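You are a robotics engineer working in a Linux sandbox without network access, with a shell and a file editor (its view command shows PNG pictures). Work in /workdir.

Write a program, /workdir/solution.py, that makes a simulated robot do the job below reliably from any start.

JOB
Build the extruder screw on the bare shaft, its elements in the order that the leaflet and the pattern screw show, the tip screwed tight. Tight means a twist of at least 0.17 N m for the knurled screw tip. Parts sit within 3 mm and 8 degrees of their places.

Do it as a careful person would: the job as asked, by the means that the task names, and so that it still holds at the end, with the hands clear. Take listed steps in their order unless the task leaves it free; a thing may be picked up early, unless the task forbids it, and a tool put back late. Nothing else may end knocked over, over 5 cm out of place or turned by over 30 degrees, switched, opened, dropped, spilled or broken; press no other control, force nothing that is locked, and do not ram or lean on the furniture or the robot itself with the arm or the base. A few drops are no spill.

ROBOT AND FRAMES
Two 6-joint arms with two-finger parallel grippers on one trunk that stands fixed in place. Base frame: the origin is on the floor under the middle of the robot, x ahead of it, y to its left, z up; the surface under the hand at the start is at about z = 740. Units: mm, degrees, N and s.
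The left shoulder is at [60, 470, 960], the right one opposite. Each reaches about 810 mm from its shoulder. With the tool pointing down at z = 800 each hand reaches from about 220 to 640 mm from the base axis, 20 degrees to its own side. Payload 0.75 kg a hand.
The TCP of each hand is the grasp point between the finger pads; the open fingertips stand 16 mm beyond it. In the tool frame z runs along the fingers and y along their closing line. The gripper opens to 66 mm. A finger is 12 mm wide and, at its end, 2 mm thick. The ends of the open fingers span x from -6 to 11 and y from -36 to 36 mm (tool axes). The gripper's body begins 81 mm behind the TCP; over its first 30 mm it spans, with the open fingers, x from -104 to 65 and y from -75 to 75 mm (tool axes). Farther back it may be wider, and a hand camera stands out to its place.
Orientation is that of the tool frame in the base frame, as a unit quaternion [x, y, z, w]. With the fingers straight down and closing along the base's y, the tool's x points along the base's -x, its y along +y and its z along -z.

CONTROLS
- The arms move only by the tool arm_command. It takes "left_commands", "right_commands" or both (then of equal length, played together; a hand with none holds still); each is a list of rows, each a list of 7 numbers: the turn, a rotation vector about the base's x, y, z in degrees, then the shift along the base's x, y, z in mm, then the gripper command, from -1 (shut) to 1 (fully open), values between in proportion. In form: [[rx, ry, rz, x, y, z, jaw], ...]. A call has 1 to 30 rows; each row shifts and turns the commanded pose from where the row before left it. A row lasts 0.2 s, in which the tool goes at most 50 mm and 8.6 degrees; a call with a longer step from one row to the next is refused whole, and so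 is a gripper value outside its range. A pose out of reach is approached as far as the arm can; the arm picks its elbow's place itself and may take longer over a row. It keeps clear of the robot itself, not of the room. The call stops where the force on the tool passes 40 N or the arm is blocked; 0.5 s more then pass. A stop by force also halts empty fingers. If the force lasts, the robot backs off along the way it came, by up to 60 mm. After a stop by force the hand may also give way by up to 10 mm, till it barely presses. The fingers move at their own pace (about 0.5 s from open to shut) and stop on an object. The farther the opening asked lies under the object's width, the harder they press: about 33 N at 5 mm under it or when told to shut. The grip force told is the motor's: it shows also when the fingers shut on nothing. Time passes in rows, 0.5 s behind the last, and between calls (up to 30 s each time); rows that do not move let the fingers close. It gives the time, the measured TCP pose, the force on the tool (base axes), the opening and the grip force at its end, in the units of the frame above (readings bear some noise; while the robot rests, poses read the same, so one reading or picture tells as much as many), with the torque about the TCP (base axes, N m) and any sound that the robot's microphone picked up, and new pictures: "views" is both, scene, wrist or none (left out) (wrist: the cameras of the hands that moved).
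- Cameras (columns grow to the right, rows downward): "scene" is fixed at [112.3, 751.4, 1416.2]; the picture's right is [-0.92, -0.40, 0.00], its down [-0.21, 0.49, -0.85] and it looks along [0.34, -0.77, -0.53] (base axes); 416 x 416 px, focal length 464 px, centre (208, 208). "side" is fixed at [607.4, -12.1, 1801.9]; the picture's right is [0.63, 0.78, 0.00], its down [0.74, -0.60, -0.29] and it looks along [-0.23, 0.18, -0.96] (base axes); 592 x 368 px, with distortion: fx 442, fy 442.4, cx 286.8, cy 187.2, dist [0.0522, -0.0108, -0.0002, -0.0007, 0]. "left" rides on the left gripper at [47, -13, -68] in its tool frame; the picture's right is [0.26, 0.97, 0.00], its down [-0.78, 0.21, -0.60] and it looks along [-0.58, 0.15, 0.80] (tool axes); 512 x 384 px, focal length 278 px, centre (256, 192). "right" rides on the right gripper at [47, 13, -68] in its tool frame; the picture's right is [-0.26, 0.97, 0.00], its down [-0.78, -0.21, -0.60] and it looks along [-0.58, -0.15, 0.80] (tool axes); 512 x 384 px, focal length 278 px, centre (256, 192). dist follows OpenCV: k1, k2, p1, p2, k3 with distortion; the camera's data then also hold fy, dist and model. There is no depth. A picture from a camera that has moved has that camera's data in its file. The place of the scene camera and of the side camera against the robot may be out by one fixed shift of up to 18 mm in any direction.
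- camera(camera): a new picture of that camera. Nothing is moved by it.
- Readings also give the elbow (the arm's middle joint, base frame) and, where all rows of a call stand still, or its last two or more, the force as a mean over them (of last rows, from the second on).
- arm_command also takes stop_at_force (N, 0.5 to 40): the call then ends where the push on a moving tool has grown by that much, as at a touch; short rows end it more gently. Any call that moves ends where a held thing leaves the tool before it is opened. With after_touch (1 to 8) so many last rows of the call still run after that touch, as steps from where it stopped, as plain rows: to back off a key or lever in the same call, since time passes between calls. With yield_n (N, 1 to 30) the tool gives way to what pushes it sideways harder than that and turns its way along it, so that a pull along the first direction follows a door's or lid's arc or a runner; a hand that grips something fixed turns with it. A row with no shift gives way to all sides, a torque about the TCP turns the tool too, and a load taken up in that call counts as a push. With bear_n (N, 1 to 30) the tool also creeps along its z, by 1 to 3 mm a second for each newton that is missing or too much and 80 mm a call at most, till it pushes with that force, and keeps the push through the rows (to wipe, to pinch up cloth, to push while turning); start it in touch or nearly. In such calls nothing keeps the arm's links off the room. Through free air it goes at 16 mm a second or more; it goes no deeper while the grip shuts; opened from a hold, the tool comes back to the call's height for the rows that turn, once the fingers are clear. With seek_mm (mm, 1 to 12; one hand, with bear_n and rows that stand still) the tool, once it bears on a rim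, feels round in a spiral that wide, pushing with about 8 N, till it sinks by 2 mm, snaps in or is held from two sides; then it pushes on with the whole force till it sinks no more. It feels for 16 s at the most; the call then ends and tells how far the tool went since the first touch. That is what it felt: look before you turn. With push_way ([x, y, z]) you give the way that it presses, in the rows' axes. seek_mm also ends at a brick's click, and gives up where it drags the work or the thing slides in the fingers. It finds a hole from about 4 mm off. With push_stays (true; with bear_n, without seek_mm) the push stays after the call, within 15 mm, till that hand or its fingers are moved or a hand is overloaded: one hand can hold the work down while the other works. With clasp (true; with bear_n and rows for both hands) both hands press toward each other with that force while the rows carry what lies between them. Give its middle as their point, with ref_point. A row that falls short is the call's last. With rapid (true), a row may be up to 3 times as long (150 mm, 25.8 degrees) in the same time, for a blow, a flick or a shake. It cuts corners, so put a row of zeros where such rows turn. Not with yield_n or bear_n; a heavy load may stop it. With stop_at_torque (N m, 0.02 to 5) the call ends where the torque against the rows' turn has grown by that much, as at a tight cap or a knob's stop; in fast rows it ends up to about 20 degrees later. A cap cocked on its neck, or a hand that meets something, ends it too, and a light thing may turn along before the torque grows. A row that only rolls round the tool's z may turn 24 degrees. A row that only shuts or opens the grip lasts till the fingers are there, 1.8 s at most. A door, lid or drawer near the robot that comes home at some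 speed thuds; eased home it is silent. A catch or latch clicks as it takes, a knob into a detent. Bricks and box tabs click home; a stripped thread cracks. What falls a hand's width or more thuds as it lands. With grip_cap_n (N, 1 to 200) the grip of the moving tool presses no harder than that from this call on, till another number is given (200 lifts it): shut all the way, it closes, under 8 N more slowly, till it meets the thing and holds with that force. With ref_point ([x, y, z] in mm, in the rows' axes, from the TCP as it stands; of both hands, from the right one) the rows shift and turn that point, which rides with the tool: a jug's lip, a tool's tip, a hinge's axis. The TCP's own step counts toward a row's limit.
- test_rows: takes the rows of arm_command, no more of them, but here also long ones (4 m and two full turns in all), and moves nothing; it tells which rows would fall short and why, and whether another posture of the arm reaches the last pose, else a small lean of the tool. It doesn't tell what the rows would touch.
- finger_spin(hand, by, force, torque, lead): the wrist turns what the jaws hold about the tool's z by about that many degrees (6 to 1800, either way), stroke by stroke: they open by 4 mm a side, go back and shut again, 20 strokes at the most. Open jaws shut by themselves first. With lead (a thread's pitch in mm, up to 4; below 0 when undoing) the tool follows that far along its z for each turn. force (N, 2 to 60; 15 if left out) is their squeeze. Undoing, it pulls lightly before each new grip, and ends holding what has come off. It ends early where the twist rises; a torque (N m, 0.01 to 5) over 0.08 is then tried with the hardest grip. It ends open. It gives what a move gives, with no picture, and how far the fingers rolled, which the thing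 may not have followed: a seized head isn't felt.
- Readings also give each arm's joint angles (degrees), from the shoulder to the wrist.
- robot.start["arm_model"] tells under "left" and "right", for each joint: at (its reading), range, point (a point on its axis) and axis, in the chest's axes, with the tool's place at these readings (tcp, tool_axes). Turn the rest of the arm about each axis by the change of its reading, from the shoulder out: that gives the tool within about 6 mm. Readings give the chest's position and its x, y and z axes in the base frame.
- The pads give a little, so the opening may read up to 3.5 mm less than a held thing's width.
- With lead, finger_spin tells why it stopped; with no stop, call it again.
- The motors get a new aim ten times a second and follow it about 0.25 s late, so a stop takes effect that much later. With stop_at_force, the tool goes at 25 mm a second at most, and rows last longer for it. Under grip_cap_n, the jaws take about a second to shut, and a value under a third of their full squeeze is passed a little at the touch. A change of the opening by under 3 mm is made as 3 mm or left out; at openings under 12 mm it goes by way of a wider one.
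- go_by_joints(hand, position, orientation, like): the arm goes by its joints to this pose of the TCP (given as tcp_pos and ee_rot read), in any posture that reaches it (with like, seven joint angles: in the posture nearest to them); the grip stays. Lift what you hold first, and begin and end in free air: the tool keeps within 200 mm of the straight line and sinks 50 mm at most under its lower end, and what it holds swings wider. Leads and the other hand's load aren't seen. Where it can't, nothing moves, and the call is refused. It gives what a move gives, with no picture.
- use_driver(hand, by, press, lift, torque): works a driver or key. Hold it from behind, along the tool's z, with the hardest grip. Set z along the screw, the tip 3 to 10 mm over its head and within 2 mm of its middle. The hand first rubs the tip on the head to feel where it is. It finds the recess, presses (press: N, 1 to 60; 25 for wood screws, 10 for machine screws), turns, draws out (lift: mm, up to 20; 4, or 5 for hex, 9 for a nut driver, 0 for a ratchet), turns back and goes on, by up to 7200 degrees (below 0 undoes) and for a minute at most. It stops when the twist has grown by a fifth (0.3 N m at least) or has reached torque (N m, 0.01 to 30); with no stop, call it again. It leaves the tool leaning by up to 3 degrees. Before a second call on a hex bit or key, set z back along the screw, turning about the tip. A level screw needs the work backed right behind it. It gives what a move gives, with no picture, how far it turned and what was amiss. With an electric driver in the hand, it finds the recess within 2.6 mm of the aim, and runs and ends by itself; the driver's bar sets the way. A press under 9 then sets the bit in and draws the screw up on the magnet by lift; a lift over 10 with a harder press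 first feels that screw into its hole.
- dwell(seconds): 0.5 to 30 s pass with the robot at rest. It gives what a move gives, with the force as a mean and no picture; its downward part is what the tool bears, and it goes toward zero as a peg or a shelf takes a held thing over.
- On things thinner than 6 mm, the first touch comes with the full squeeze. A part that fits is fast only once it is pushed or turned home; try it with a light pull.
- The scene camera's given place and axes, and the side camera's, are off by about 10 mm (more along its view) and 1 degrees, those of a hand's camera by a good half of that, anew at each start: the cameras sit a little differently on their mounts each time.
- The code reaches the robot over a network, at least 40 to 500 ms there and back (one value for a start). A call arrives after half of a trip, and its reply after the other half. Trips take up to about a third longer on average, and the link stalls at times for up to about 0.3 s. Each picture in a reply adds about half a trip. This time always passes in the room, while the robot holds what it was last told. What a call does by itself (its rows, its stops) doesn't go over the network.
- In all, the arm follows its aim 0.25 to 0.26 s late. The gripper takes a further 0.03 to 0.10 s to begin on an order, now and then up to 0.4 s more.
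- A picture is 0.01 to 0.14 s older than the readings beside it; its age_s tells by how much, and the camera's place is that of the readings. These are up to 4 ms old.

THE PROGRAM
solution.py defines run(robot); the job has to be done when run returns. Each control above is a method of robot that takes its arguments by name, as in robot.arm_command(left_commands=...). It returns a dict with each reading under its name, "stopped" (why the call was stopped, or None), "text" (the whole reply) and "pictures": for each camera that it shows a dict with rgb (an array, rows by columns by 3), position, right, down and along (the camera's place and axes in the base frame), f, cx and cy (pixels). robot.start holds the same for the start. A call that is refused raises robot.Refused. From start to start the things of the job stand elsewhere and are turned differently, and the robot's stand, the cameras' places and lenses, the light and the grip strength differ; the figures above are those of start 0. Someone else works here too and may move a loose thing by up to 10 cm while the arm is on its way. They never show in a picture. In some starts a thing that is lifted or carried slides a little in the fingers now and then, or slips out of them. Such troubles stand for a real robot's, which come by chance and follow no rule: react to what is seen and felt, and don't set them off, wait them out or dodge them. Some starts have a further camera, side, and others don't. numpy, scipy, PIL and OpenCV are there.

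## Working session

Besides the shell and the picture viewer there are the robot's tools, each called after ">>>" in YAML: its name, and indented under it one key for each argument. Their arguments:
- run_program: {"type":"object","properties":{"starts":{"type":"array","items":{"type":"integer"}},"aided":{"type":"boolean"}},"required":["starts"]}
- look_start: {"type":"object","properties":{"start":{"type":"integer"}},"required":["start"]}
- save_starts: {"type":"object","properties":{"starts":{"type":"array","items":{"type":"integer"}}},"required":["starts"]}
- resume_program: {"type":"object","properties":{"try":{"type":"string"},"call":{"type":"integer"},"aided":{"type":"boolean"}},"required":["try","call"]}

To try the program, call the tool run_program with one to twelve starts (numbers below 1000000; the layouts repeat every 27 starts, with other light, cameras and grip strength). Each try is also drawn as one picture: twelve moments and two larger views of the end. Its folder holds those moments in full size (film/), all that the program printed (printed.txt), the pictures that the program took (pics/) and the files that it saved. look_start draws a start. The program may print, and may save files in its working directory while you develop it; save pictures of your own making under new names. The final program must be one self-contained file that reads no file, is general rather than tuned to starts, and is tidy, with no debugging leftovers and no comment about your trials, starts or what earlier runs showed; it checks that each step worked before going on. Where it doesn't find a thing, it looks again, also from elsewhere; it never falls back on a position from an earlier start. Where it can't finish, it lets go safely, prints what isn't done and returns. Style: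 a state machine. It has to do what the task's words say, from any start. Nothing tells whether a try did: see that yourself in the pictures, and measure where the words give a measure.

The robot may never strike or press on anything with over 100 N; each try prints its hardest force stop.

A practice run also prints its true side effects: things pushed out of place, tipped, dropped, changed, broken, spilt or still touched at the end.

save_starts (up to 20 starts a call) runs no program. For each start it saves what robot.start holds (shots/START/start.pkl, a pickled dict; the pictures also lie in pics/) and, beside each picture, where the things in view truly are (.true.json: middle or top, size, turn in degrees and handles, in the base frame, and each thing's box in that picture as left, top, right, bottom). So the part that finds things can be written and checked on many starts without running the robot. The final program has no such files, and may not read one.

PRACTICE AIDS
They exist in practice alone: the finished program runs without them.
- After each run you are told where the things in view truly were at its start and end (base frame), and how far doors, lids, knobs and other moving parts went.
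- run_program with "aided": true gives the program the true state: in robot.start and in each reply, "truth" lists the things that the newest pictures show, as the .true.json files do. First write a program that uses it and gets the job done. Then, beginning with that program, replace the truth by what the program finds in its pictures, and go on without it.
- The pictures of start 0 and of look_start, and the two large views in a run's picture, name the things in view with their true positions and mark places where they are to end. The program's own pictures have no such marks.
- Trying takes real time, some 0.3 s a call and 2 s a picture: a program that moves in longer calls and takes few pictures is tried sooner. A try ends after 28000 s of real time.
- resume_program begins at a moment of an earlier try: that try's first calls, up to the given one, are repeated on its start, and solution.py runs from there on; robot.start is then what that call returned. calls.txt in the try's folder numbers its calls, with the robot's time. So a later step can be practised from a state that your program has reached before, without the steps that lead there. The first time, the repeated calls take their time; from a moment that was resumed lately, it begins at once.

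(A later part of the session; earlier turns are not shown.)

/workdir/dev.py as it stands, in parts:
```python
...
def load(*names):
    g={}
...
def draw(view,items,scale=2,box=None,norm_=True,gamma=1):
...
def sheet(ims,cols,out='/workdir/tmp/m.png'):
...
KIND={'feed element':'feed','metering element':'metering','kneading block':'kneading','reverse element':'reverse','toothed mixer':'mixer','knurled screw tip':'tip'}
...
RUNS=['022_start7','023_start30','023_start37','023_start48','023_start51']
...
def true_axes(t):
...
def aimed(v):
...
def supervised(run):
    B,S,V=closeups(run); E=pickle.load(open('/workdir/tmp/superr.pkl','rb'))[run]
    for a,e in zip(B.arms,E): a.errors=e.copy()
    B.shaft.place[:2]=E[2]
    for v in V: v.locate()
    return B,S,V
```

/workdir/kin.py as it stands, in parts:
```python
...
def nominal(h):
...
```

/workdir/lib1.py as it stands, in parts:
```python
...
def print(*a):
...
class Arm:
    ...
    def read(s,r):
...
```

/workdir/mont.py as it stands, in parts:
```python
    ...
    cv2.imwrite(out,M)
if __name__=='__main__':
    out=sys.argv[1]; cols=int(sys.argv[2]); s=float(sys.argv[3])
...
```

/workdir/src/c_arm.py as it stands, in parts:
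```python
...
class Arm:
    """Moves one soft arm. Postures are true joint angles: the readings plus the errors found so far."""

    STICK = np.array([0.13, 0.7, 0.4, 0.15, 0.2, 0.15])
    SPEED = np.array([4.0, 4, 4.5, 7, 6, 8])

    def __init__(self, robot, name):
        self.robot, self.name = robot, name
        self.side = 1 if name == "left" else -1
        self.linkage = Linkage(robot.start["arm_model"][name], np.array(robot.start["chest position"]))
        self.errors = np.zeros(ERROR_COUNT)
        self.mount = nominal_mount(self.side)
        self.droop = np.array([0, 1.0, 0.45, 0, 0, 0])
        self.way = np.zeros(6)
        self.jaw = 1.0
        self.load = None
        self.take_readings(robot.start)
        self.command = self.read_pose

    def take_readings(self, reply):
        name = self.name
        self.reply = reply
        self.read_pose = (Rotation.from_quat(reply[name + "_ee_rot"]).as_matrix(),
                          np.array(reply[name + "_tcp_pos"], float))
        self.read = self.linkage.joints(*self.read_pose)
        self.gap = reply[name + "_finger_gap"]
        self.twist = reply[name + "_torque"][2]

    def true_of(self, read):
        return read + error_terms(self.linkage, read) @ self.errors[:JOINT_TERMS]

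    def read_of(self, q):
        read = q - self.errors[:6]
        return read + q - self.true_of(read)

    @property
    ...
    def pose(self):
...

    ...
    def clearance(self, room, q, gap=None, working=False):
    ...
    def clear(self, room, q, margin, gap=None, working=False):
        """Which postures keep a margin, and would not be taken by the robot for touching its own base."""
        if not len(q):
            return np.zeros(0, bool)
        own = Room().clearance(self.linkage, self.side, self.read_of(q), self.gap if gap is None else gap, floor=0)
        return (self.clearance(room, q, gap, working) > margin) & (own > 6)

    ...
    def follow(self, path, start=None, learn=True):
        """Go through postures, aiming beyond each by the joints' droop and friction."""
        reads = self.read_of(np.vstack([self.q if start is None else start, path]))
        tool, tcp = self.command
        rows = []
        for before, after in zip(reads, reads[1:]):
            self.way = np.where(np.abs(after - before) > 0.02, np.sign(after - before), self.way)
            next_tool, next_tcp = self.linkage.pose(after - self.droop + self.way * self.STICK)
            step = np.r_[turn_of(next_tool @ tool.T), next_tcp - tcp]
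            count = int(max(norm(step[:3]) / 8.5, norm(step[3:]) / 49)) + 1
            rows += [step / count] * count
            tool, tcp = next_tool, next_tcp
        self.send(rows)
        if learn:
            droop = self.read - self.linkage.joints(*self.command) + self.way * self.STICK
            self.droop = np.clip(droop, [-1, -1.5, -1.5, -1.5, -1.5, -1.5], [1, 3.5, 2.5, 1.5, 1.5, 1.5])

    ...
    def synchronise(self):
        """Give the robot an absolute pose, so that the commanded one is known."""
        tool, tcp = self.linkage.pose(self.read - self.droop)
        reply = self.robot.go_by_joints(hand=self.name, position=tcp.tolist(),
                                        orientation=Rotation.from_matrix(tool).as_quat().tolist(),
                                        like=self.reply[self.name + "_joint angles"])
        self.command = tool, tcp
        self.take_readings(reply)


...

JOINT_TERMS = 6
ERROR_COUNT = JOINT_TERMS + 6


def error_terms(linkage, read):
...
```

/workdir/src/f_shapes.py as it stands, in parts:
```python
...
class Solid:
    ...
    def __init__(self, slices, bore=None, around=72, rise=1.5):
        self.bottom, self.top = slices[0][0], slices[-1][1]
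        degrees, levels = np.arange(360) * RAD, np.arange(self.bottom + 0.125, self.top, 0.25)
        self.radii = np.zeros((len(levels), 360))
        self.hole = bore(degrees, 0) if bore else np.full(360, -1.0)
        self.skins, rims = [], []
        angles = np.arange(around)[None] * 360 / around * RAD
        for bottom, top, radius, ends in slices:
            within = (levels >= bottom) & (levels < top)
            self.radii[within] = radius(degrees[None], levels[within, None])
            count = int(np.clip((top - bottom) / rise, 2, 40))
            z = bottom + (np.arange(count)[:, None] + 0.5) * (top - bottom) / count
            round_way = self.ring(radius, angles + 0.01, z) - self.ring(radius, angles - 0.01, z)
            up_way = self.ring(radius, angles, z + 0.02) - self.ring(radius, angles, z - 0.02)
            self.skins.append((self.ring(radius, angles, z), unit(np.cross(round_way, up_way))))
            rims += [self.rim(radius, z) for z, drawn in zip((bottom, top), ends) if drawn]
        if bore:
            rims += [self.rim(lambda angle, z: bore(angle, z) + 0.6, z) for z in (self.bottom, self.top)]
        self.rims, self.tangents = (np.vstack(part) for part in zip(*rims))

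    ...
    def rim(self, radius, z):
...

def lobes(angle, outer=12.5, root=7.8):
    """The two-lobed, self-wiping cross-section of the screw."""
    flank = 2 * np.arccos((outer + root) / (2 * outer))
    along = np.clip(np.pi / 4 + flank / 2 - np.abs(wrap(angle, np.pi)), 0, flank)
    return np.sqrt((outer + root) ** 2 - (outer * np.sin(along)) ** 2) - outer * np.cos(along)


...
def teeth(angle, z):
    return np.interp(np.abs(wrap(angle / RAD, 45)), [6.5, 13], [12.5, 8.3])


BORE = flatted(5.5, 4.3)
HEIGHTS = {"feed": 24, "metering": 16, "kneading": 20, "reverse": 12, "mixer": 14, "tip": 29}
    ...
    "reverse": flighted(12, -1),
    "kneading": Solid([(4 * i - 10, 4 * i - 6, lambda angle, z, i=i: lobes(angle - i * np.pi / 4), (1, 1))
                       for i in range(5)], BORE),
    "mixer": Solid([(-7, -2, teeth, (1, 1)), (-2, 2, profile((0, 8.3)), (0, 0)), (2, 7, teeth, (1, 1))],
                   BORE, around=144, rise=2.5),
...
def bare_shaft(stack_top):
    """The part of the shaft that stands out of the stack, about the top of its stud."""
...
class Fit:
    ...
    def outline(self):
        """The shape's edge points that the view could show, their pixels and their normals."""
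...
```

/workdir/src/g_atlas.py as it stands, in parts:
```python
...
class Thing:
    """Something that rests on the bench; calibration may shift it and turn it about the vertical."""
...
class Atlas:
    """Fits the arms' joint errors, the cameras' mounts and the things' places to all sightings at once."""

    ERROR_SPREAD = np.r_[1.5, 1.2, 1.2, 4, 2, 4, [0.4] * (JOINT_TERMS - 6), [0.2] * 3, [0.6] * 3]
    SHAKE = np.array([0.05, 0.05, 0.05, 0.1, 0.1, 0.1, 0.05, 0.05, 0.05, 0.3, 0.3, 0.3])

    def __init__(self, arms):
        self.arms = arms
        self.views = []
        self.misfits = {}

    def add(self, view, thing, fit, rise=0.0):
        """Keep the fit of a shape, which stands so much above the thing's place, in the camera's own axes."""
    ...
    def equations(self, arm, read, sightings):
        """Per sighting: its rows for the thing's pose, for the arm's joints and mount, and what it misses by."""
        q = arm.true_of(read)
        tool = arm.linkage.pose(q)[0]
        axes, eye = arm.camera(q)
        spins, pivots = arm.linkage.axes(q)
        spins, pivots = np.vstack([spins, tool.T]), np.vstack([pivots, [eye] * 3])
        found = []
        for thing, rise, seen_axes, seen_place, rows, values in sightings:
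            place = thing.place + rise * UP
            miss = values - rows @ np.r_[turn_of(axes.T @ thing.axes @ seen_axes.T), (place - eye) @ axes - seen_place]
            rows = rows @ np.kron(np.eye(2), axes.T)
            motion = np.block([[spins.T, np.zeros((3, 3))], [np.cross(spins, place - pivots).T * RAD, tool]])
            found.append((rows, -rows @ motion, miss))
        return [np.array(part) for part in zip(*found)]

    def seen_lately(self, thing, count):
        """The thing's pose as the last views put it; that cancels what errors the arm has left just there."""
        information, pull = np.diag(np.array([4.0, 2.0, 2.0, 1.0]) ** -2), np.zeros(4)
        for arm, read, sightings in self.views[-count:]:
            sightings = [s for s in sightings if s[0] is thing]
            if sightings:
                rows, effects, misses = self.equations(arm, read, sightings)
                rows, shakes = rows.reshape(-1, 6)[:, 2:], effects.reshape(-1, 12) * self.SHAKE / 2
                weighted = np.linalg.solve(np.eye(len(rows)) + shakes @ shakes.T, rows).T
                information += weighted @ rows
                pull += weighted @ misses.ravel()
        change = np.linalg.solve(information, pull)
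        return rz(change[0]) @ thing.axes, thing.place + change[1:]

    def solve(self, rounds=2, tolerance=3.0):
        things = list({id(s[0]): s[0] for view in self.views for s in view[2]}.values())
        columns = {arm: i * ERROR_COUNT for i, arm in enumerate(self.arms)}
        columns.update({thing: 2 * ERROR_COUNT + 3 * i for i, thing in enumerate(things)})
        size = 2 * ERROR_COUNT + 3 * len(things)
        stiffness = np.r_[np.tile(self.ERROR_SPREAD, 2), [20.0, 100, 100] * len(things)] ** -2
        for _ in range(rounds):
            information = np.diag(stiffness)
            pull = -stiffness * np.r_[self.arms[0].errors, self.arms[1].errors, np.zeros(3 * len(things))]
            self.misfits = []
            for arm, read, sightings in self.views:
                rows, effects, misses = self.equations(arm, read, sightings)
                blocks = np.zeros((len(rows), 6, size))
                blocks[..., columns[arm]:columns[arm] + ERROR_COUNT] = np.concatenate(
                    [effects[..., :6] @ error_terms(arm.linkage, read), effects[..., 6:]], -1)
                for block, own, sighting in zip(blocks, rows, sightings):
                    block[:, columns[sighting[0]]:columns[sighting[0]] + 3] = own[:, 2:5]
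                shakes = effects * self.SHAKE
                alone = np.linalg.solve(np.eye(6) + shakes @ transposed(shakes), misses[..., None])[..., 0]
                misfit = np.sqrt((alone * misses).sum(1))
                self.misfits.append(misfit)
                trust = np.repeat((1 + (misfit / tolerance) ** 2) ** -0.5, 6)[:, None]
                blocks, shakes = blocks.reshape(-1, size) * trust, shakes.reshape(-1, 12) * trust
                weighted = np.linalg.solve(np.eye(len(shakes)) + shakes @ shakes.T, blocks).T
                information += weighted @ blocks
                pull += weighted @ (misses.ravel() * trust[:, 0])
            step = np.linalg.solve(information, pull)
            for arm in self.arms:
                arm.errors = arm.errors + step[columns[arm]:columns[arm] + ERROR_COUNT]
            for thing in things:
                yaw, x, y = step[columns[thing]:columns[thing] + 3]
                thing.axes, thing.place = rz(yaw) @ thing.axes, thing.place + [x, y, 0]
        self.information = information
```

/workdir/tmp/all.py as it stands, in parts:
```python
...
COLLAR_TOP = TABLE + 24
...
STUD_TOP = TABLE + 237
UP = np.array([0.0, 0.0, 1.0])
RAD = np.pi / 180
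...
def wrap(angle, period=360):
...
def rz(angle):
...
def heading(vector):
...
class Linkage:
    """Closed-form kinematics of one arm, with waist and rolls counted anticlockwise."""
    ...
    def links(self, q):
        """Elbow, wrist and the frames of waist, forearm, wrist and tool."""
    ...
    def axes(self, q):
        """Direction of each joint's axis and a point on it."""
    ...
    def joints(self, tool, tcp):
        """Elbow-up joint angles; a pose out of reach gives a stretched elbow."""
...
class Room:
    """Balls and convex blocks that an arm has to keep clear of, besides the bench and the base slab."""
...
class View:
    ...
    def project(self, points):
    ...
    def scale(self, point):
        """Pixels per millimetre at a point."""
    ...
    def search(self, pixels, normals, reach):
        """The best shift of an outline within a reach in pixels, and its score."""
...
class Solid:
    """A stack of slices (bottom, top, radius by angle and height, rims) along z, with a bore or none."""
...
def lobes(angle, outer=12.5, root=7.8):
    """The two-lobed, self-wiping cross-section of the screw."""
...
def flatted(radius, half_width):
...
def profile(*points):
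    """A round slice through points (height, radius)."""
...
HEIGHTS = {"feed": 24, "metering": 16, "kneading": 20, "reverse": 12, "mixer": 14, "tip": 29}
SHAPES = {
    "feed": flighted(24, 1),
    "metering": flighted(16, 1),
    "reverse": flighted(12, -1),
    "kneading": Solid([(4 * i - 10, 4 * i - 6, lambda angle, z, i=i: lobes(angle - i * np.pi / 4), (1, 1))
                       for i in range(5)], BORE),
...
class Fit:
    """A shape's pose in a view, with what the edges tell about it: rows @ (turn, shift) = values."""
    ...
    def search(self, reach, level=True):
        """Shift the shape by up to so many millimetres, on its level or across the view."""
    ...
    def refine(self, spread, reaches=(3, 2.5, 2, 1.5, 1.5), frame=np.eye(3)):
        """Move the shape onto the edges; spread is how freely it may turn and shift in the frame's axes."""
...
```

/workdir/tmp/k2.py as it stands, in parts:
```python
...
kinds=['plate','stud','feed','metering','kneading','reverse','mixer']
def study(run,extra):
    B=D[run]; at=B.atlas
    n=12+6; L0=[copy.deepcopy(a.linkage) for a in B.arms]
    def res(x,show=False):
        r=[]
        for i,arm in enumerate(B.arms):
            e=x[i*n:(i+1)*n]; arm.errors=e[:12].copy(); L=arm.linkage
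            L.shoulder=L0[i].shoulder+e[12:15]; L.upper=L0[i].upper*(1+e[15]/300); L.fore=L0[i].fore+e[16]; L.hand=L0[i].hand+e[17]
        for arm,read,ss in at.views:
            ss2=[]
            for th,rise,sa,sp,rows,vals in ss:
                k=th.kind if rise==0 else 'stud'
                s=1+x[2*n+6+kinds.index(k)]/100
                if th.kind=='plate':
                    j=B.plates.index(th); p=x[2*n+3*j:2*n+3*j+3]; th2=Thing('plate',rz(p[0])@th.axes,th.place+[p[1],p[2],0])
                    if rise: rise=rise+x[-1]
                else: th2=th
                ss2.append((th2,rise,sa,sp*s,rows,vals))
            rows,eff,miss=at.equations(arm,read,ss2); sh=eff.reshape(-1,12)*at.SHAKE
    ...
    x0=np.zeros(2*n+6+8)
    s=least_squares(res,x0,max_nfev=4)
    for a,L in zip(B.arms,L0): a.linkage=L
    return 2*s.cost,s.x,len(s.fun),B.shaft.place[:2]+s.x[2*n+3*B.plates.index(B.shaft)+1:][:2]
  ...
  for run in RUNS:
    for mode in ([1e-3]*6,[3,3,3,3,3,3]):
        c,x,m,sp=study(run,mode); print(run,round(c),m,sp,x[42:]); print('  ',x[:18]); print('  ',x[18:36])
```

```bash
cd /workdir && python - <<'E'
s=open('tmp/k2.py').read()
s=s.replace("""    s=least_squares(res,x0,max_nfev=4)
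""","""    class s: pass
    x=x0
    for it in range(4):
        r=res(x); J=np.array([(res(x+1e-3*e)-r)/1e-3 for e in np.eye(len(x))]).T
        x=x-np.linalg.lstsq(J,r,rcond=None)[0]
    s.fun=res(x); s.cost=s.fun@s.fun/2; s.x=x
""")
s=s.replace("n=12+6;","n=12+6+6;").replace("arm.errors=e[:12].copy(); L=arm.linkage","L=arm.linkage").replace("            ss2=[]\n","            e=x[B.arms.index(arm)*n:][:n]; arm.errors=e[:12].copy(); arm.errors[:6]+=e[18:]*torques(arm.linkage,read)\n            ss2=[]\n")
s=s.replace("def study","""def torques(L,q):
    elbow,wrist,waist,fore,roll,tool=L.links(q); ax,pv=L.axes(q)
    pts=[((L.shoulder+elbow)/2+ (elbow-L.shoulder)*0.2,0.8,1),((elbow+wrist)/2,0.6,3),(wrist+tool@[-15,0,85],0.9,5)]
    return np.array([sum(m*9.81e-3*ax[j]@np.cross(p-pv[j],-UP) for p,m,l in pts if l>=j) for j in range(6)])
def study""")
s=s[:s.index("    for mode in")]+"""    for mode in ([1e-3]*12,[3]*6+[1e-3]*6,[1e-3]*7+[1,1,2,2,2]):
        c,x,m,sp=study(run,mode); print(run,round(c),m,sp,x[54:]); print('  ',x[:24]); print('  ',x[24:48])
"""
open('tmp/k2.py','w').write(s)
E
time ./py tmp/k2.py
```

```text
['plate', 'stud', 'feed', 'metering', 'kneading', 'reverse', 'mixer'] rise
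022_start7 597 650 [488.82  -0.44] [-1.03 -2.2   2.19  2.39  0.3   1.3   1.71 -2.28]
   [ 0.4   0.7  -1.22 -0.08  2.2   0.16  0.05  0.2   0.04 -0.5  -0.31 -0.19  0.   -0.    0.    0.    0.   -0.    0.   -0.    0.   -0.    0.    0.  ]
   [ 1.13  1.47 -2.1  -4.28  2.43  0.3  -0.06  0.14  0.03  0.8  -0.2  -0.1   0.    0.    0.    0.    0.   -0.   -0.   -0.   -0.   -0.   -0.    0.  ]
022_start7 284 650 [489.79   0.05] [-1.34 -3.16  2.41  2.76  0.91  0.99  2.   -1.87]
   [-0.07 -0.08  0.05 -0.07  1.9  -0.07  0.13  0.21 -0.   -0.3   0.11 -0.03  8.92 -0.52 -1.33 -0.07 -2.09 -0.8   0.   -0.   -0.    0.   -0.    0.  ]
   [ 1.14  0.4  -0.28 -4.21  1.89  0.38 -0.08  0.19  0.01 -0.15 -0.12 -0.03  5.07  3.7  -0.67  0.54  0.35 -0.77 -0.   -0.    0.    0.   -0.    0.  ]
022_start7 545 650 [488.88  -0.5 ] [-1.14 -2.18  1.92  2.39  0.17  1.56  1.43 -2.6 ]
   [ 0.4   1.57 -1.6  -0.1   2.15  0.18  0.04  0.17  0.04 -0.53 -0.32 -0.4   0.   -0.    0.    0.    0.   -0.   -0.   -0.1   0.11 -0.31 -0.22  0.14]
   [ 1.13  2.5  -2.14 -4.31  2.59  0.3  -0.05  0.06  0.02  0.86 -0.08 -0.64  0.    0.    0.    0.    0.   -0.   -0.   -0.11 -0.03 -0.4  -0.73  1.27]
023_start30 523 806 [389.83  49.91] [-0.44 -1.76  3.24  3.6   2.01  3.53  3.5  -1.2 ]
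   [ 1.32  0.14 -0.55 -3.01  1.47  1.52  0.06  0.3   0.02 -0.64  0.03 -0.3   0.    0.    0.   -0.    0.   -0.   -0.   -0.   -0.    0.   -0.    0.  ]
   [-0.34 -0.31  0.62  1.26 -0.99 -4.2  -0.16  0.24  0.01 -0.26 -0.3  -0.56 -0.   -0.    0.   -0.   -0.   -0.    0.    0.   -0.    0.   -0.    0.  ]
023_start30 433 806 [389.83  49.75] [-0.45 -1.88  3.26  3.57  1.96  3.44  3.41 -1.15]
   [ 0.91 -0.2  -0.1  -3.06  1.35  1.26  0.16  0.22 -0.01 -0.51  0.25 -0.    4.36  1.51  0.11 -0.88  0.18 -0.01  0.   -0.   -0.    0.    0.   -0.  ]
   [-0.44  0.05  0.25  1.25 -0.94 -4.21 -0.17  0.25  0.01 -0.36 -0.39 -0.   -2.19 -1.18  1.33  0.64  0.14 -0.02  0.   -0.   -0.    0.   -0.    0.  ]
023_start30 500 806 [389.84  49.88] [-0.46 -1.8   3.28  3.6   1.95  3.46  3.54 -1.25]
   [ 1.33  0.62 -0.82 -3.04  1.5   1.55  0.04  0.29  0.02 -0.62 -0.08 -0.48  0.    0.    0.   -0.   -0.   -0.    0.   -0.06  0.08  0.04 -0.42  0.21]
   [-0.34 -0.48  0.7   1.26 -0.91 -4.16 -0.16  0.25  0.01 -0.3  -0.31 -0.38 -0.   -0.    0.   -0.   -0.   -0.    0.    0.02 -0.02  0.3  -0.27  0.66]
023_start37 400 662 [ 417.33 -133.88] [-0.83 -2.52  2.64  3.02  1.47  2.64  1.68 -1.96]
   [-0.32  0.12 -0.22  1.01  0.44  2.93  0.12  0.05  0.01  0.6  -0.06  0.28  0.   -0.   -0.    0.    0.    0.    0.   -0.   -0.    0.   -0.   -0.  ]
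   [ 0.42  0.52 -0.74 -2.13  1.3   2.49 -0.02  0.21  0.01 -0.59 -0.27  0.26  0.    0.    0.    0.    0.    0.   -0.   -0.   -0.   -0.    0.    0.  ]
023_start37 273 662 [ 417.69 -133.89] [-0.92 -2.78  2.59  2.9   1.39  2.77  1.72 -2.  ]
   [-0.38 -0.1  -0.01  1.01  0.42  2.91  0.13  0.03  0.01  0.34 -0.06  0.05  0.47  1.21 -0.79  0.74  0.89  1.3   0.    0.    0.    0.   -0.   -0.  ]
   [ 0.65  0.18 -0.01 -2.12  1.18  2.68 -0.05  0.11  0.02 -0.24 -0.23  0.01  4.11  0.94  0.54  0.13  0.08  0.29  0.   -0.    0.    0.    0.   -0.  ]
023_start37 372 662 [ 417.4  -133.82] [-0.84 -2.55  2.49  2.97  1.47  2.58  1.68 -1.92]
   [-0.3   0.11 -0.28  1.01  0.49  2.94  0.12  0.06  0.    0.61 -0.05  0.28  0.   -0.   -0.    0.    0.    0.   -0.    0.    0.02  0.1  -0.16 -0.11]
   [ 0.42  1.06 -0.79 -2.12  1.36  2.47 -0.02  0.18  0.03 -0.42 -0.34 -0.18  0.    0.    0.    0.    0.   -0.    0.   -0.05 -0.03 -0.29  0.05  0.42]
023_start48 573 806 [390.03  49.51] [-1.62 -4.52  2.    1.49  0.96  1.18  0.76 -2.5 ]
   [ 0.51 -0.08 -0.1  -1.11  0.63  2.58  0.16  0.24 -0.05 -0.28  0.7  -0.16  0.    0.    0.    0.   -0.   -0.   -0.   -0.   -0.    0.   -0.   -0.  ]
   [ 0.85  0.77 -0.73 -3.83  1.25  3.4  -0.07  0.17 -0.01 -0.45  0.11 -0.02  0.    0.    0.    0.    0.   -0.   -0.   -0.    0.   -0.    0.    0.  ]
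023_start48 495 806 [390.17  49.58] [-1.79 -5.28  2.06  1.47  1.06  1.27  0.75 -2.11]
   [ 0.31 -0.1   0.04 -1.11  0.54  2.37  0.14  0.22 -0.02 -0.22  0.39  0.    2.39  0.18  0.24  0.11 -0.86  0.01 -0.   -0.   -0.    0.    0.   -0.  ]
   [ 0.97  0.39  0.09 -3.77  1.31  3.43 -0.08  0.03 -0.03  0.3   0.47 -0.02  3.76  2.77  0.96 -0.39  2.05 -0.51  0.    0.    0.   -0.    0.    0.  ]
023_start48 556 806 [390.03  49.61] [-1.67 -4.49  2.01  1.49  0.95  1.16  0.8  -2.54]
   [ 0.52 -0.09 -0.12 -1.12  0.66  2.57  0.16  0.25 -0.05 -0.33  0.7   0.03  0.   -0.    0.    0.   -0.    0.   -0.   -0.    0.01  0.25 -0.08 -0.36]
   [ 0.83  1.78 -0.73 -3.82  1.31  3.31 -0.08  0.07 -0.02 -0.3   0.2  -0.49  0.    0.    0.    0.    0.   -0.   -0.   -0.11 -0.08 -0.92  0.1   0.25]
023_start51 614 578 [439.91   0.69] [-0.82 -2.53  2.76  3.    1.54  3.61  1.82 -1.99]
   [ 0.62  0.12 -0.25 -1.07  0.94  1.83  0.09  0.04  0.01  0.11 -0.11  0.44  0.    0.   -0.    0.   -0.    0.    0.    0.    0.   -0.   -0.    0.  ]
   [-0.3   1.39 -1.89 -1.46  3.41 -1.97 -0.02  0.35 -0.02 -0.49 -0.04  0.    0.    0.    0.    0.    0.    0.   -0.   -0.   -0.   -0.   -0.    0.  ]
023_start51 234 578 [441.43   0.88] [-1.05 -3.34  3.56  2.82  1.45  3.86  1.85 -1.58]
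   [ 0.46  0.22 -0.22 -0.99  0.84  1.65  0.14  0.06 -0.02  0.39  0.21 -0.    1.56  1.07 -0.25  0.82 -0.46 -0.06 -0.    0.   -0.   -0.   -0.    0.  ]
   [ 0.35  0.32  0.4  -1.47  2.69 -1.75  0.02  0.16 -0.02  0.04  0.19 -0.   11.83  1.38  2.32  0.92  0.2  -0.07 -0.   -0.   -0.    0.   -0.    0.  ]
023_start51 481 578 [440.34   0.85] [-0.92 -2.46  2.47  3.05  1.59  3.71  1.94 -2.17]
   [ 0.63  0.12 -0.76 -1.04  0.94  1.84  0.09  0.05  0.    0.21 -0.02  0.31  0.    0.   -0.   -0.   -0.    0.   -0.    0.    0.17 -0.11 -0.47  0.18]
   [-0.31  3.12 -2.49 -1.5   3.63 -2.14  0.01  0.22 -0.01  0.01  0.07 -0.8   0.    0.    0.    0.    0.   -0.    0.   -0.21  0.1  -0.79 -0.93  0.61]
real	2m35.559s
user	2m34.847s
sys	0m0.056s
```

```bash
cd /workdir
python - <<'E'
import re
s=open('src/c_arm.py').read()
s=s[:s.index("\n\nJOINT_TERMS = 6")]
s=s.replace('''    """Moves one soft arm. Postures are true joint angles: the readings plus the errors found so far."""
''','''    """Moves one soft arm. Postures are true joint angles: the readings plus the offsets found so far.

    The errors are the joints' offsets, the shoulder's shift, and the camera's turn and shift on its mount.
    """
''')
s=s.replace('''        self.linkage = Linkage(robot.start["arm_model"][name], np.array(robot.start["chest position"]))
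        self.errors = np.zeros(ERROR_COUNT)
''','''        self.nominal, self.linkage = (Linkage(robot.start["arm_model"][name], np.array(robot.start["chest position"]))
                                      for _ in range(2))
        self.errors = np.zeros(15)
''')
s=s.replace("self.read = self.linkage.joints(*self.read_pose)","self.read = self.nominal.joints(*self.read_pose)")
s=s.replace('''        return read + error_terms(self.linkage, read) @ self.errors[:JOINT_TERMS]
''','''        return read + self.errors[:6]
''')
s=s.replace('''        read = q - self.errors[:6]
        return read + q - self.true_of(read)
''','''        return q - self.errors[:6]

    def correct(self, step):
        self.errors = self.errors + step
        self.linkage.shoulder = self.nominal.shoulder + self.errors[6:9]
''')
s=s.replace("own = Room().clearance(self.linkage,","own = Room().clearance(self.nominal,")
s=s.replace("next_tool, next_tcp = self.linkage.pose(after","next_tool, next_tcp = self.nominal.pose(after")
s=s.replace("droop = self.read - self.linkage.joints(*self.command)","droop = self.read - self.nominal.joints(*self.command)")
s=s.replace("tool, tcp = self.linkage.pose(self.read - self.droop)","tool, tcp = self.nominal.pose(self.read - self.droop)")
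open('src/c_arm.py','w').write(s)
s=open('src/g_atlas.py').read()
s=s.replace("np.r_[1.5, 1.2, 1.2, 4, 2, 4, [0.4] * (JOINT_TERMS - 6), [0.2] * 3, [0.6] * 3]","np.array([1.2, 0.6, 0.6, 4, 2, 4, 6, 4, 2, 0.2, 0.2, 0.1, 0.5, 0.5, 0.4])")
s=s.replace("np.array([0.05, 0.05, 0.05, 0.1, 0.1, 0.1, 0.05, 0.05, 0.05, 0.3, 0.3, 0.3])","np.array([0.05, 0.05, 0.05, 0.1, 0.1, 0.1, 0, 0, 0, 0.05, 0.05, 0.05, 0.3, 0.3, 0.3])")
s=s.replace('''        spins, pivots = np.vstack([spins, tool.T]), np.vstack([pivots, [eye] * 3])
''','''        spins = np.vstack([spins, np.zeros((3, 3)), tool.T, np.zeros((3, 3))])
        pivots = np.vstack([pivots, [eye] * 9])
        slides = np.vstack([np.zeros((6, 3)), np.eye(3), np.zeros((3, 3)), tool.T])
''')
s=s.replace("np.block([[spins.T, np.zeros((3, 3))], [np.cross(spins, place - pivots).T * RAD, tool]])","np.c_[spins, np.cross(spins, place - pivots) * RAD + slides].T")
s=s.replace("effects.reshape(-1, 12) * self.SHAKE / 2","np.vstack(effects) * self.SHAKE / 2")
s=s.replace('''        columns = {arm: i * ERROR_COUNT for i, arm in enumerate(self.arms)}
        columns.update({thing: 2 * ERROR_COUNT + 3 * i for i, thing in enumerate(things)})
        size = 2 * ERROR_COUNT + 3 * len(things)
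''','''        columns = {arm: slice(15 * i, 15 * i + 15) for i, arm in enumerate(self.arms)}
        columns.update({thing: slice(30 + 3 * i, 33 + 3 * i) for i, thing in enumerate(things)})
        size = 30 + 3 * len(things)
''')
s=s.replace('''                blocks[..., columns[arm]:columns[arm] + ERROR_COUNT] = np.concatenate(
                    [effects[..., :6] @ error_terms(arm.linkage, read), effects[..., 6:]], -1)
''','''                blocks[..., columns[arm]] = effects
''')
s=s.replace("block[:, columns[sighting[0]]:columns[sighting[0]] + 3]","block[:, columns[sighting[0]]]")
s=s.replace("shakes.reshape(-1, 12) * trust","np.vstack(shakes) * trust")
s=s.replace("arm.errors = arm.errors + step[columns[arm]:columns[arm] + ERROR_COUNT]","arm.correct(step[columns[arm]])")
s=s.replace("step[columns[thing]:columns[thing] + 3]","step[columns[thing]]")
open('src/g_atlas.py','w').write(s)
E
cat > tmp/k.py <<'E'
# rebuild stored benches for the new Arm, then supervised solve
from dev import *
import copy
D=pickle.load(open('tmp/sup.pkl','rb'))
def upgrade(B):
    for a in B.arms:
        if len(a.errors)==12: a.nominal=copy.deepcopy(a.linkage); a.errors=np.r_[a.errors[:6],0,0,0,a.errors[6:]]
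for run in RUNS:
    x=pickle.load(open(f'tmp/cu_{run}.pkl','rb')); upgrade(x[0]); pickle.dump(x,open(f'tmp/cu_{run}.pkl','wb')); upgrade(D[run])
pickle.dump(D,open('tmp/sup.pkl','wb'))
E
./py tmp/k.py
cat > tmp/k2.py <<'E'
from dev import *
kinds=['plate','stud','feed','metering','kneading','reverse','mixer']
def study(B):
    at=B.atlas; n=15
    def res(x):
        r=[]
        for i,arm in enumerate(B.arms): arm.correct(x[i*n:(i+1)*n]-arm.errors)
        for arm,read,ss in at.views:
            ss2=[]
            for th,rise,sa,sp,rows,vals in ss:
                k=th.kind if rise==0 else 'stud'
                s=1+x[2*n+6+kinds.index(k)]/100
                if th.kind=='plate':
                    j=B.plates.index(th); p=x[2*n+3*j:2*n+3*j+3]; th2=Thing('plate',rz(p[0])@th.axes,th.place+[p[1],p[2],0])
                    if rise: rise=rise+x[-1]
                else: th2=th
                ss2.append((th2,rise,sa,sp*s,rows,vals))
            rows,eff,miss=at.equations(arm,read,ss2); sh=np.vstack(eff)*at.SHAKE
            Lc=np.linalg.cholesky(np.eye(len(sh))+sh@sh.T); w=np.linalg.solve(Lc,miss.ravel()); r.append(w)
        r=np.concatenate(r); r=r/np.sqrt(np.sqrt(1+(r/3)**2))
        return np.r_[r,x[:n]/at.ERROR_SPREAD,x[n:2*n]/at.ERROR_SPREAD,x[2*n+6:]/10]
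    x=np.r_[B.arms[0].errors,B.arms[1].errors,np.zeros(14)]
    for it in range(3):
        r=res(x); J=np.array([(res(x+1e-3*e)-r)/1e-3 for e in np.eye(len(x))]).T
        x=x-np.linalg.lstsq(J,r,rcond=None)[0]
    r=res(x); j=2*n+3*B.plates.index(B.shaft)
    return r@r,x,B.shaft.place[:2]+x[j+1:j+3],rz(x[j])@B.shaft.axes
if __name__=='__main__':
  D=pickle.load(open('tmp/sup.pkl','rb')); E={}
  print(kinds,'rise')
  for run in RUNS:
        c,x,sp,ax=study(D[run]); print(run,round(c),sp,x[36:],heading(ax[:,0])); print('  ',x[:15]); print('  ',x[15:30]); E[run]=(x[:15],x[15:30],sp,ax)
  pickle.dump(E,open('tmp/superr.pkl','wb'))
E
sed -i 's/for a,e in zip(B.arms,E): a.errors=e.copy()/for a,e in zip(B.arms,E): a.correct(e-a.errors)/; s/B.shaft.place\[:2\]=E\[2\]/B.shaft.place[:2]=E[2]; B.shaft.axes=E[3]/' dev.py
time ./py tmp/k2.py
```

```text
['plate', 'stud', 'feed', 'metering', 'kneading', 'reverse', 'mixer'] rise
022_start7 287 [489.84  -0.08] [-1.29 -3.28  2.35  2.71  0.87  1.03  2.06 -1.71] 0.035224364438927444
   [-0.08 -0.31  0.3  -0.07  1.91 -0.1   8.12  0.31 -0.76  0.13  0.22  0.   -0.47  0.04 -0.15]
   [ 1.17  0.4  -0.24 -4.24  1.86  0.4   5.71  3.87  0.19 -0.08  0.17  0.   -0.18 -0.12 -0.27]
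023_start30 435 [389.82  49.76] [-0.45 -1.84  3.26  3.6   2.    3.52  3.43 -1.25] -0.052485977789920736
   [ 0.87 -0.22 -0.07 -3.06  1.36  1.22  4.37  1.91 -0.55  0.16  0.23 -0.   -0.52  0.22  0.03]
   [-0.45  0.08  0.22  1.25 -0.95 -4.22 -2.02 -0.77  1.71 -0.16  0.24  0.01 -0.31 -0.38 -0.08]
023_start37 272 [ 417.69 -133.89] [-0.94 -2.78  2.61  2.93  1.42  2.82  1.75 -2.12] -45.05989605590719
   [-0.42 -0.06 -0.04  1.02  0.44  2.9   1.85 -0.28 -1.04  0.14  0.05  0.    0.35 -0.07  0.1 ]
   [ 0.65  0.17  0.01 -2.12  1.18  2.69  4.3   1.05  0.39 -0.05  0.11  0.01 -0.24 -0.22  0.1 ]
023_start48 482 [390.18  49.58] [-1.83 -5.44  2.07  1.48  1.04  1.23  0.78 -2.02] 0.14264682664976214
   [ 0.3  -0.12  0.06 -1.11  0.57  2.34  2.19  0.64  0.72  0.14  0.21 -0.01 -0.26  0.34  0.08]
   [ 1.1   0.43  0.12 -3.94  1.29  3.58  5.54  3.72  1.51 -0.07  0.1  -0.01  0.13  0.48 -0.13]
023_start51 212 [441.65   0.8 ] [-1.06 -3.26  3.45  2.79  1.3   3.84  1.89 -1.8 ] 0.060496520716381515
   [ 0.46  0.18 -0.15 -0.98  0.83  1.63  1.92  0.79  0.35  0.14  0.05 -0.01  0.43  0.16 -0.02]
   [ 0.36  0.27  0.42 -1.52  2.78 -1.8  13.    1.68  2.33  0.01  0.15 -0.01  0.04  0.31 -0.19]
real	0m17.585s
user	0m17.262s
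sys	0m0.028s
```

```bash
cd /workdir && cat > tmp/k.py <<'E'
from dev import *
import all as A
data=[]
for run in RUNS:
  B,S,V=supervised(run)
  for v in V[:24]:
    t=aimed(v); k=KIND[t['name']]
    if k=='tip': continue
    f=Fit(v,SHAPES[k],true_axes(t),t['centre']).search(4).refine([.5,.5,2,2,2,.3]); v.maps=None
    if f.score>0.35: data.append((k,v,f.axes,f.place,np.array(t['centre'])))
def build(k,outer,root,R,flat,dh,ch=0.6):
    bore=lambda a,z: flatted(R+ch,flat+ch)(a,z)-0.6
    if k in('feed','metering','reverse'):
        h=HEIGHTS[k]+dh; hand=-1 if k=='reverse' else 1
        return Solid([(-h/2,h/2,lambda a,z: lobes(a-hand*np.pi*(z/h+.5),outer,root),(1,1))],bore,rise=h/14)
    if k=='kneading': return Solid([((4*i-10)*(1+dh/20),(4*i-6)*(1+dh/20),lambda a,z,i=i: lobes(a-i*np.pi/4,outer,root),(1,1)) for i in range(5)],bore)
    te=lambda a,z: np.interp(np.abs(wrap(a/RAD,45)),[6.5,13],[outer,root+.5])
    return Solid([(-7-dh/2,-2,te,(1,1)),(-2,2,profile((0,root+.5)),(0,0)),(2,7+dh/2,te,(1,1))],bore,around=144,rise=2.5)
def ev(k,p,zs=0.3):
    sh=build(k,*p); s=[];dz=[]
    for kk,v,ax,pl,c in data:
        if kk==k:
            f=Fit(v,sh,ax,pl).refine([.5,.5,2,2,2,zs],(2,1.5,1.5)); s.append(f.score); dz.append(f.place[2]-c[2])
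    return np.mean(s),np.mean(dz),np.std(dz)
for k in ('feed','metering','kneading','reverse','mixer'):
    p=np.array([12.5,7.8,5.7,4.4,0]); best=ev(k,p)[0]; print(k,np.array(ev(k,p)),np.array(ev(k,p,4)))
    for rep in range(4):
      for i in range(5):
        for s in (1,-1):
            q=p.copy(); q[i]+=s*(0.2 if rep<2 else 0.1); e=ev(k,q)[0]
            if e>best: best=e; p=q; break
    print('  ',p,np.round(ev(k,p),3).tolist(),np.array(ev(k,p,4)))
E
time ./py tmp/k.py
```

```text
feed [0.46 0.32 0.13] [0.55 3.13 1.15]
   [13.   8.1  5.9  4.6  0.2] [0.573, 0.128, 0.081] [ 0.58 -0.18  0.74]
metering [0.53 0.43 0.16] [0.64 3.55 1.14]
   [13.   8.1  5.9  4.6  0.2] [0.659, 0.17, 0.092] [ 0.67 -0.28  0.92]
kneading [0.51 0.26 0.11] [0.55 1.98 1.18]
   [12.7  8.   5.9  4.6  0. ] [0.546, 0.115, 0.107] [0.55 0.14 0.98]
reverse [0.55 0.39 0.19] [0.65 3.36 1.08]
   [12.9  8.1  6.   4.7 -0.2] [0.677, 0.198, 0.115] [0.68 0.15 0.89]
mixer [0.48 0.17 0.09] [0.52 2.32 1.48]
   [12.7  8.3  6.1  4.   0.2] [0.56, 0.098, 0.094] [0.57 0.25 1.1 ]
real	0m34.566s
user	0m32.915s
sys	0m1.429s
```

```bash
cd /workdir && python - <<'E'
s=open('src/f_shapes.py').read()
s=s.replace("def lobes(angle, outer=12.5, root=7.8):","def lobes(angle, outer=12.95, root=8.1):")
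s=s.replace("lobes(angle - i * np.pi / 4), (1, 1))","lobes(angle - i * np.pi / 4, 12.7, 8.0), (1, 1))")
s=s.replace("[6.5, 13], [12.5, 8.3])","[6.5, 13], [12.7, 8.8])").replace("profile((0, 8.3))","profile((0, 8.8))")
s=s.replace("BORE = flatted(5.5, 4.3)","BORE = flatted(6.5, 5.2)")
s=s.replace("self.hole = bore(degrees, 0) if bore","self.hole = bore(degrees, 0) - 0.6 if bore")
s=s.replace("self.rim(lambda angle, z: bore(angle, z) + 0.6, z)","self.rim(bore, z)")
open('src/f_shapes.py','w').write(s)
E
cat > tmp/k.py <<'E'
from dev import *
ims=[]
for run in RUNS[:3]:
  B,S,V=supervised(run)
  for v in V[24:32]:
    c=np.r_[B.shaft.place[:2],STUD_TOP]
    f=Fit(v,bare_shaft(COLLAR_TOP),B.shaft.axes,c).search(4,False).refine([.3,.3,.3,2,2,2])
    print(v.arm.name,f.place-c,round(f.score,2),round(v.scale(f.place),2))
    g=Fit(v,f.shape,f.axes,f.place-12*UP)
    c=v.project(f.place-12*UP); r=20*v.scale(f.place)
    for d in (0,1): ims.append(draw(v,[(f.outline()[1],0)] if d else [],200/(2*r),(c[0]-r,c[1]-r,c[0]+r,c[1]+r))[:199,:199].copy())
sheet(ims,8)
E
time ./py tmp/k.py
```

```text
left [-0.56 -1.16 -0.72] 0.58 2.48
left [ 0.43 -0.28 -1.04] 0.63 2.3
left [-0.97  0.07 -0.24] 0.55 2.28
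left [ 0.49 -0.35 -1.29] 0.63 2.41
right [ 0.08 -0.29 -2.87] 0.55 2.48
right [ 0.86  0.38 -2.83] 0.65 2.37
right [ 0.46 -0.47  0.74] 0.64 2.31
right [ 0.83  0.17 -2.32] 0.65 2.4
left [-0.31 -0.2  -1.77] 0.65 2.44
left [-0.47 -0.42 -3.06] 0.7 2.24
left [-0.05 -0.59  0.47] 0.58 2.3
left [ 0.18  0.2  -3.68] 0.7 2.21
right [ 0.39 -0.02 -1.73] 0.64 2.56
right [ 0.71  0.72 -2.73] 0.7 2.26
right [0.18 0.43 0.49] 0.69 2.39
right [ 0.47  0.1  -2.26] 0.67 2.25
left [ 0.02  0.08 -2.18] 0.61 2.58
left [-0.07 -0.27 -2.25] 0.65 2.34
left [ 0.1  -0.1  -2.82] 0.63 2.18
left [ 0.32 -0.39 -2.88] 0.64 2.24
right [-0.1   0.55 -0.11] 0.55 2.36
right [-1.15  0.07 -3.64] 0.76 2.2
right [-0.42  0.2  -0.33] 0.65 2.39
right [ 0.93 -0.17 -3.2 ] 0.7 2.23
real	0m3.912s
user	0m3.157s
sys	0m0.692s
```

View /workdir/tmp/m.png

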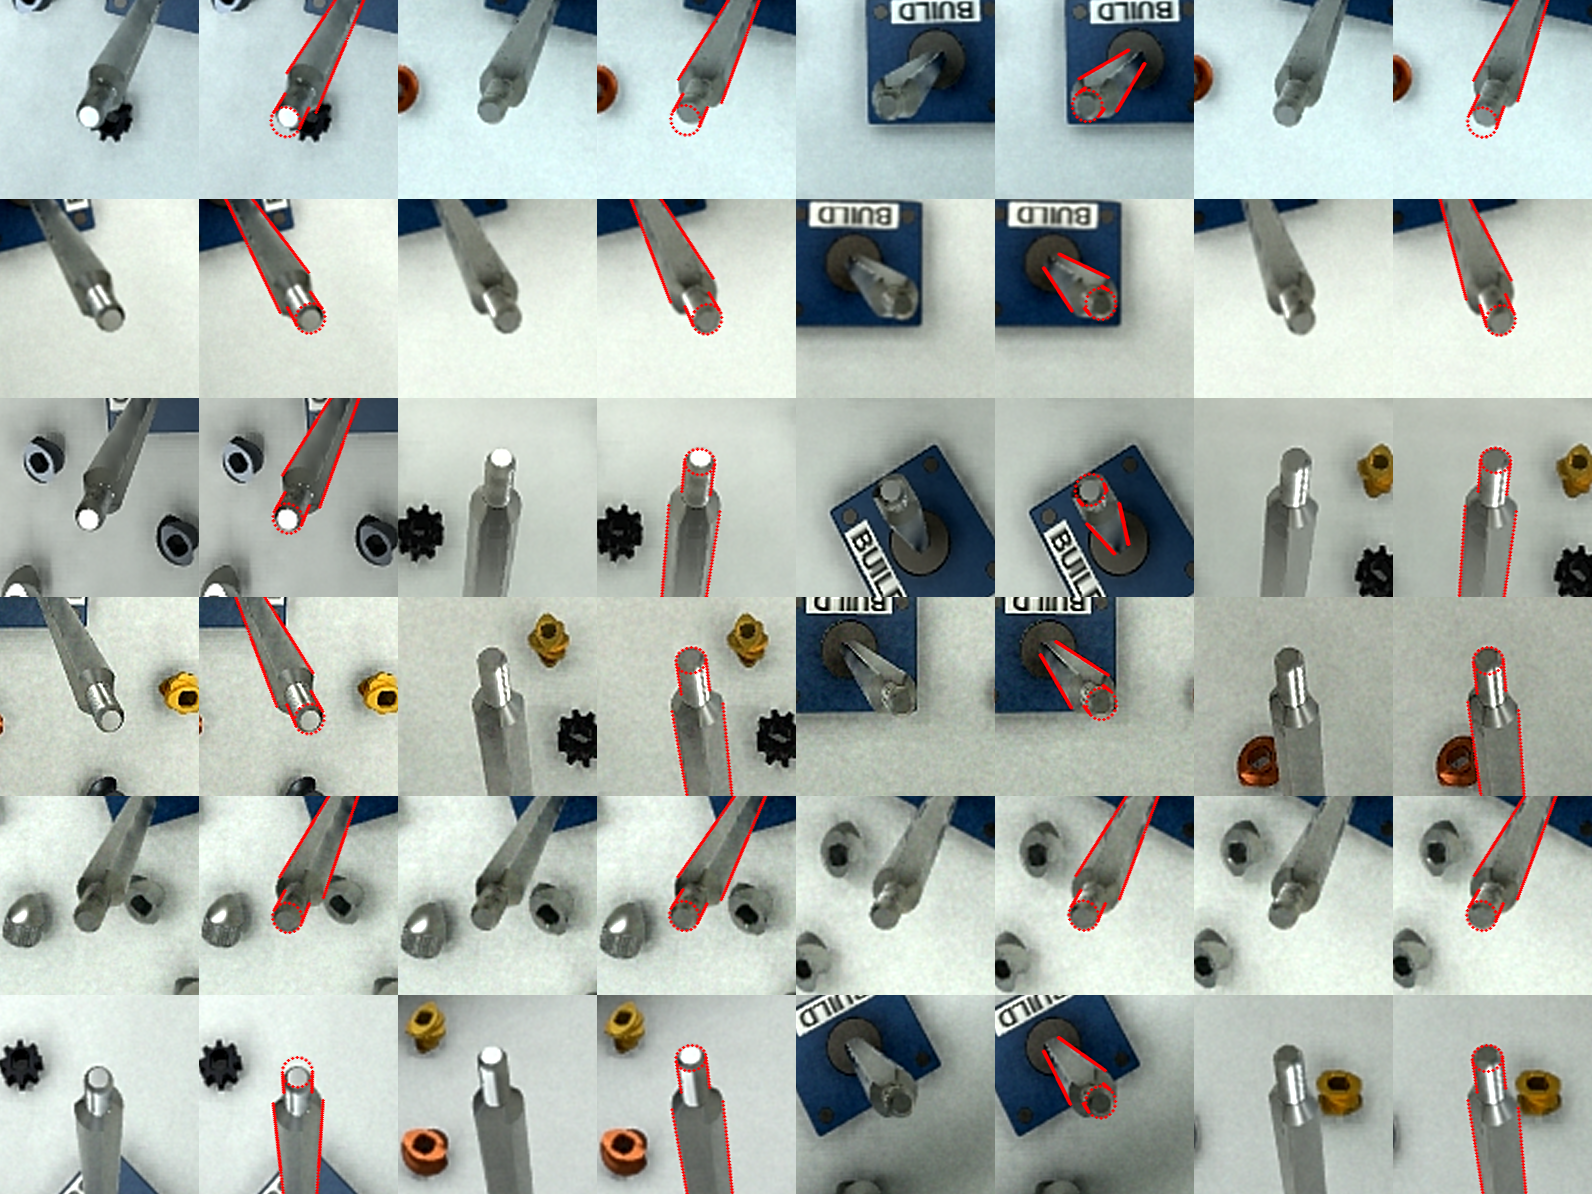

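```bash
cd /workdir && cat > tmp/k.py <<'E'
from dev import *
data=[]
for run in RUNS:
  B,S,V=supervised(run)
  for v in V[24:32]: data.append((v,B.shaft.axes,np.r_[B.shaft.place[:2],0]))
def build(top,cham,r,sh,cone,rc,R,flat):
    fl=lambda a,z: flatted(R,flat)(a+np.pi/2,z)
    def cn(a,z):
        t=(z-(sh-cone))/cone; return np.minimum(fl(a,z),R+(rc-R)*t)
    return Solid([(sh-cone-25,sh-cone,fl,(0,1)),(sh-cone,sh,cn,(0,1)),(sh,top-cham,profile((0,r)),(1,1)),(top-cham,top,profile((top-cham,r),(top,r-cham)),(0,1))],rise=1.0)
def ev(p):
    sh=build(*p); s=[]
    for v,ax,pl in data:
        f=Fit(v,sh,ax,pl).refine([1e-3,1e-3,1e-3,1,1,.4],(3,2,1.5)); s.append(f.score)
    return np.mean(s)
p=np.array([975,0.7,3,964,3,3.8,5.5,4.2]); st=np.array([.6,.2,.1,.6,.6,.3,.1,.1]); best=ev(p); print(best)
for rep in range(6):
  for i in range(8):
    for s in (1,-1):
        q=p.copy(); q[i]+=s*st[i]*(1 if rep<4 else .5); e=ev(q)
        if e>best: best=e; p=q; break
  print(p,best)
sh=build(*p); ims=[]
for v,ax,pl in data[::2][:16]:
    f=Fit(v,sh,ax,pl).refine([1e-3,1e-3,1e-3,1,1,.4],(3,2,1.5)); c=f.place+[0,0,967]; r=13*v.scale(c); c=v.project(c)
    for d in (0,1): ims.append(draw(v,[(f.outline()[1],0)] if d else [],200/(2*r),(c[0]-r,c[1]-r,c[0]+r,c[1]+r))[:199,:199].copy())
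sheet(ims,8)
E
time ./py tmp/k.py
```

```text
0.44747422831677586
[975.6   0.9   3.  963.4   3.6   3.5   5.4   4.1] 0.5011439718921047
[975.6   1.1   3.  963.4   3.6   3.2   5.4   4. ] 0.5196743058484276
[975.6   1.1   3.  963.4   3.6   2.9   5.4   4. ] 0.5253674805886274
[975.6   1.1   3.  963.4   3.6   2.6   5.4   4. ] 0.5348227665076377
[975.9    1.1    3.   963.4    3.3    2.45   5.4    4.  ] 0.54378468887716
[975.9    1.     2.95 963.1    3.     2.3    5.4    4.  ] 0.5485074376052668
real	0m18.610s
user	0m17.818s
sys	0m0.732s
```

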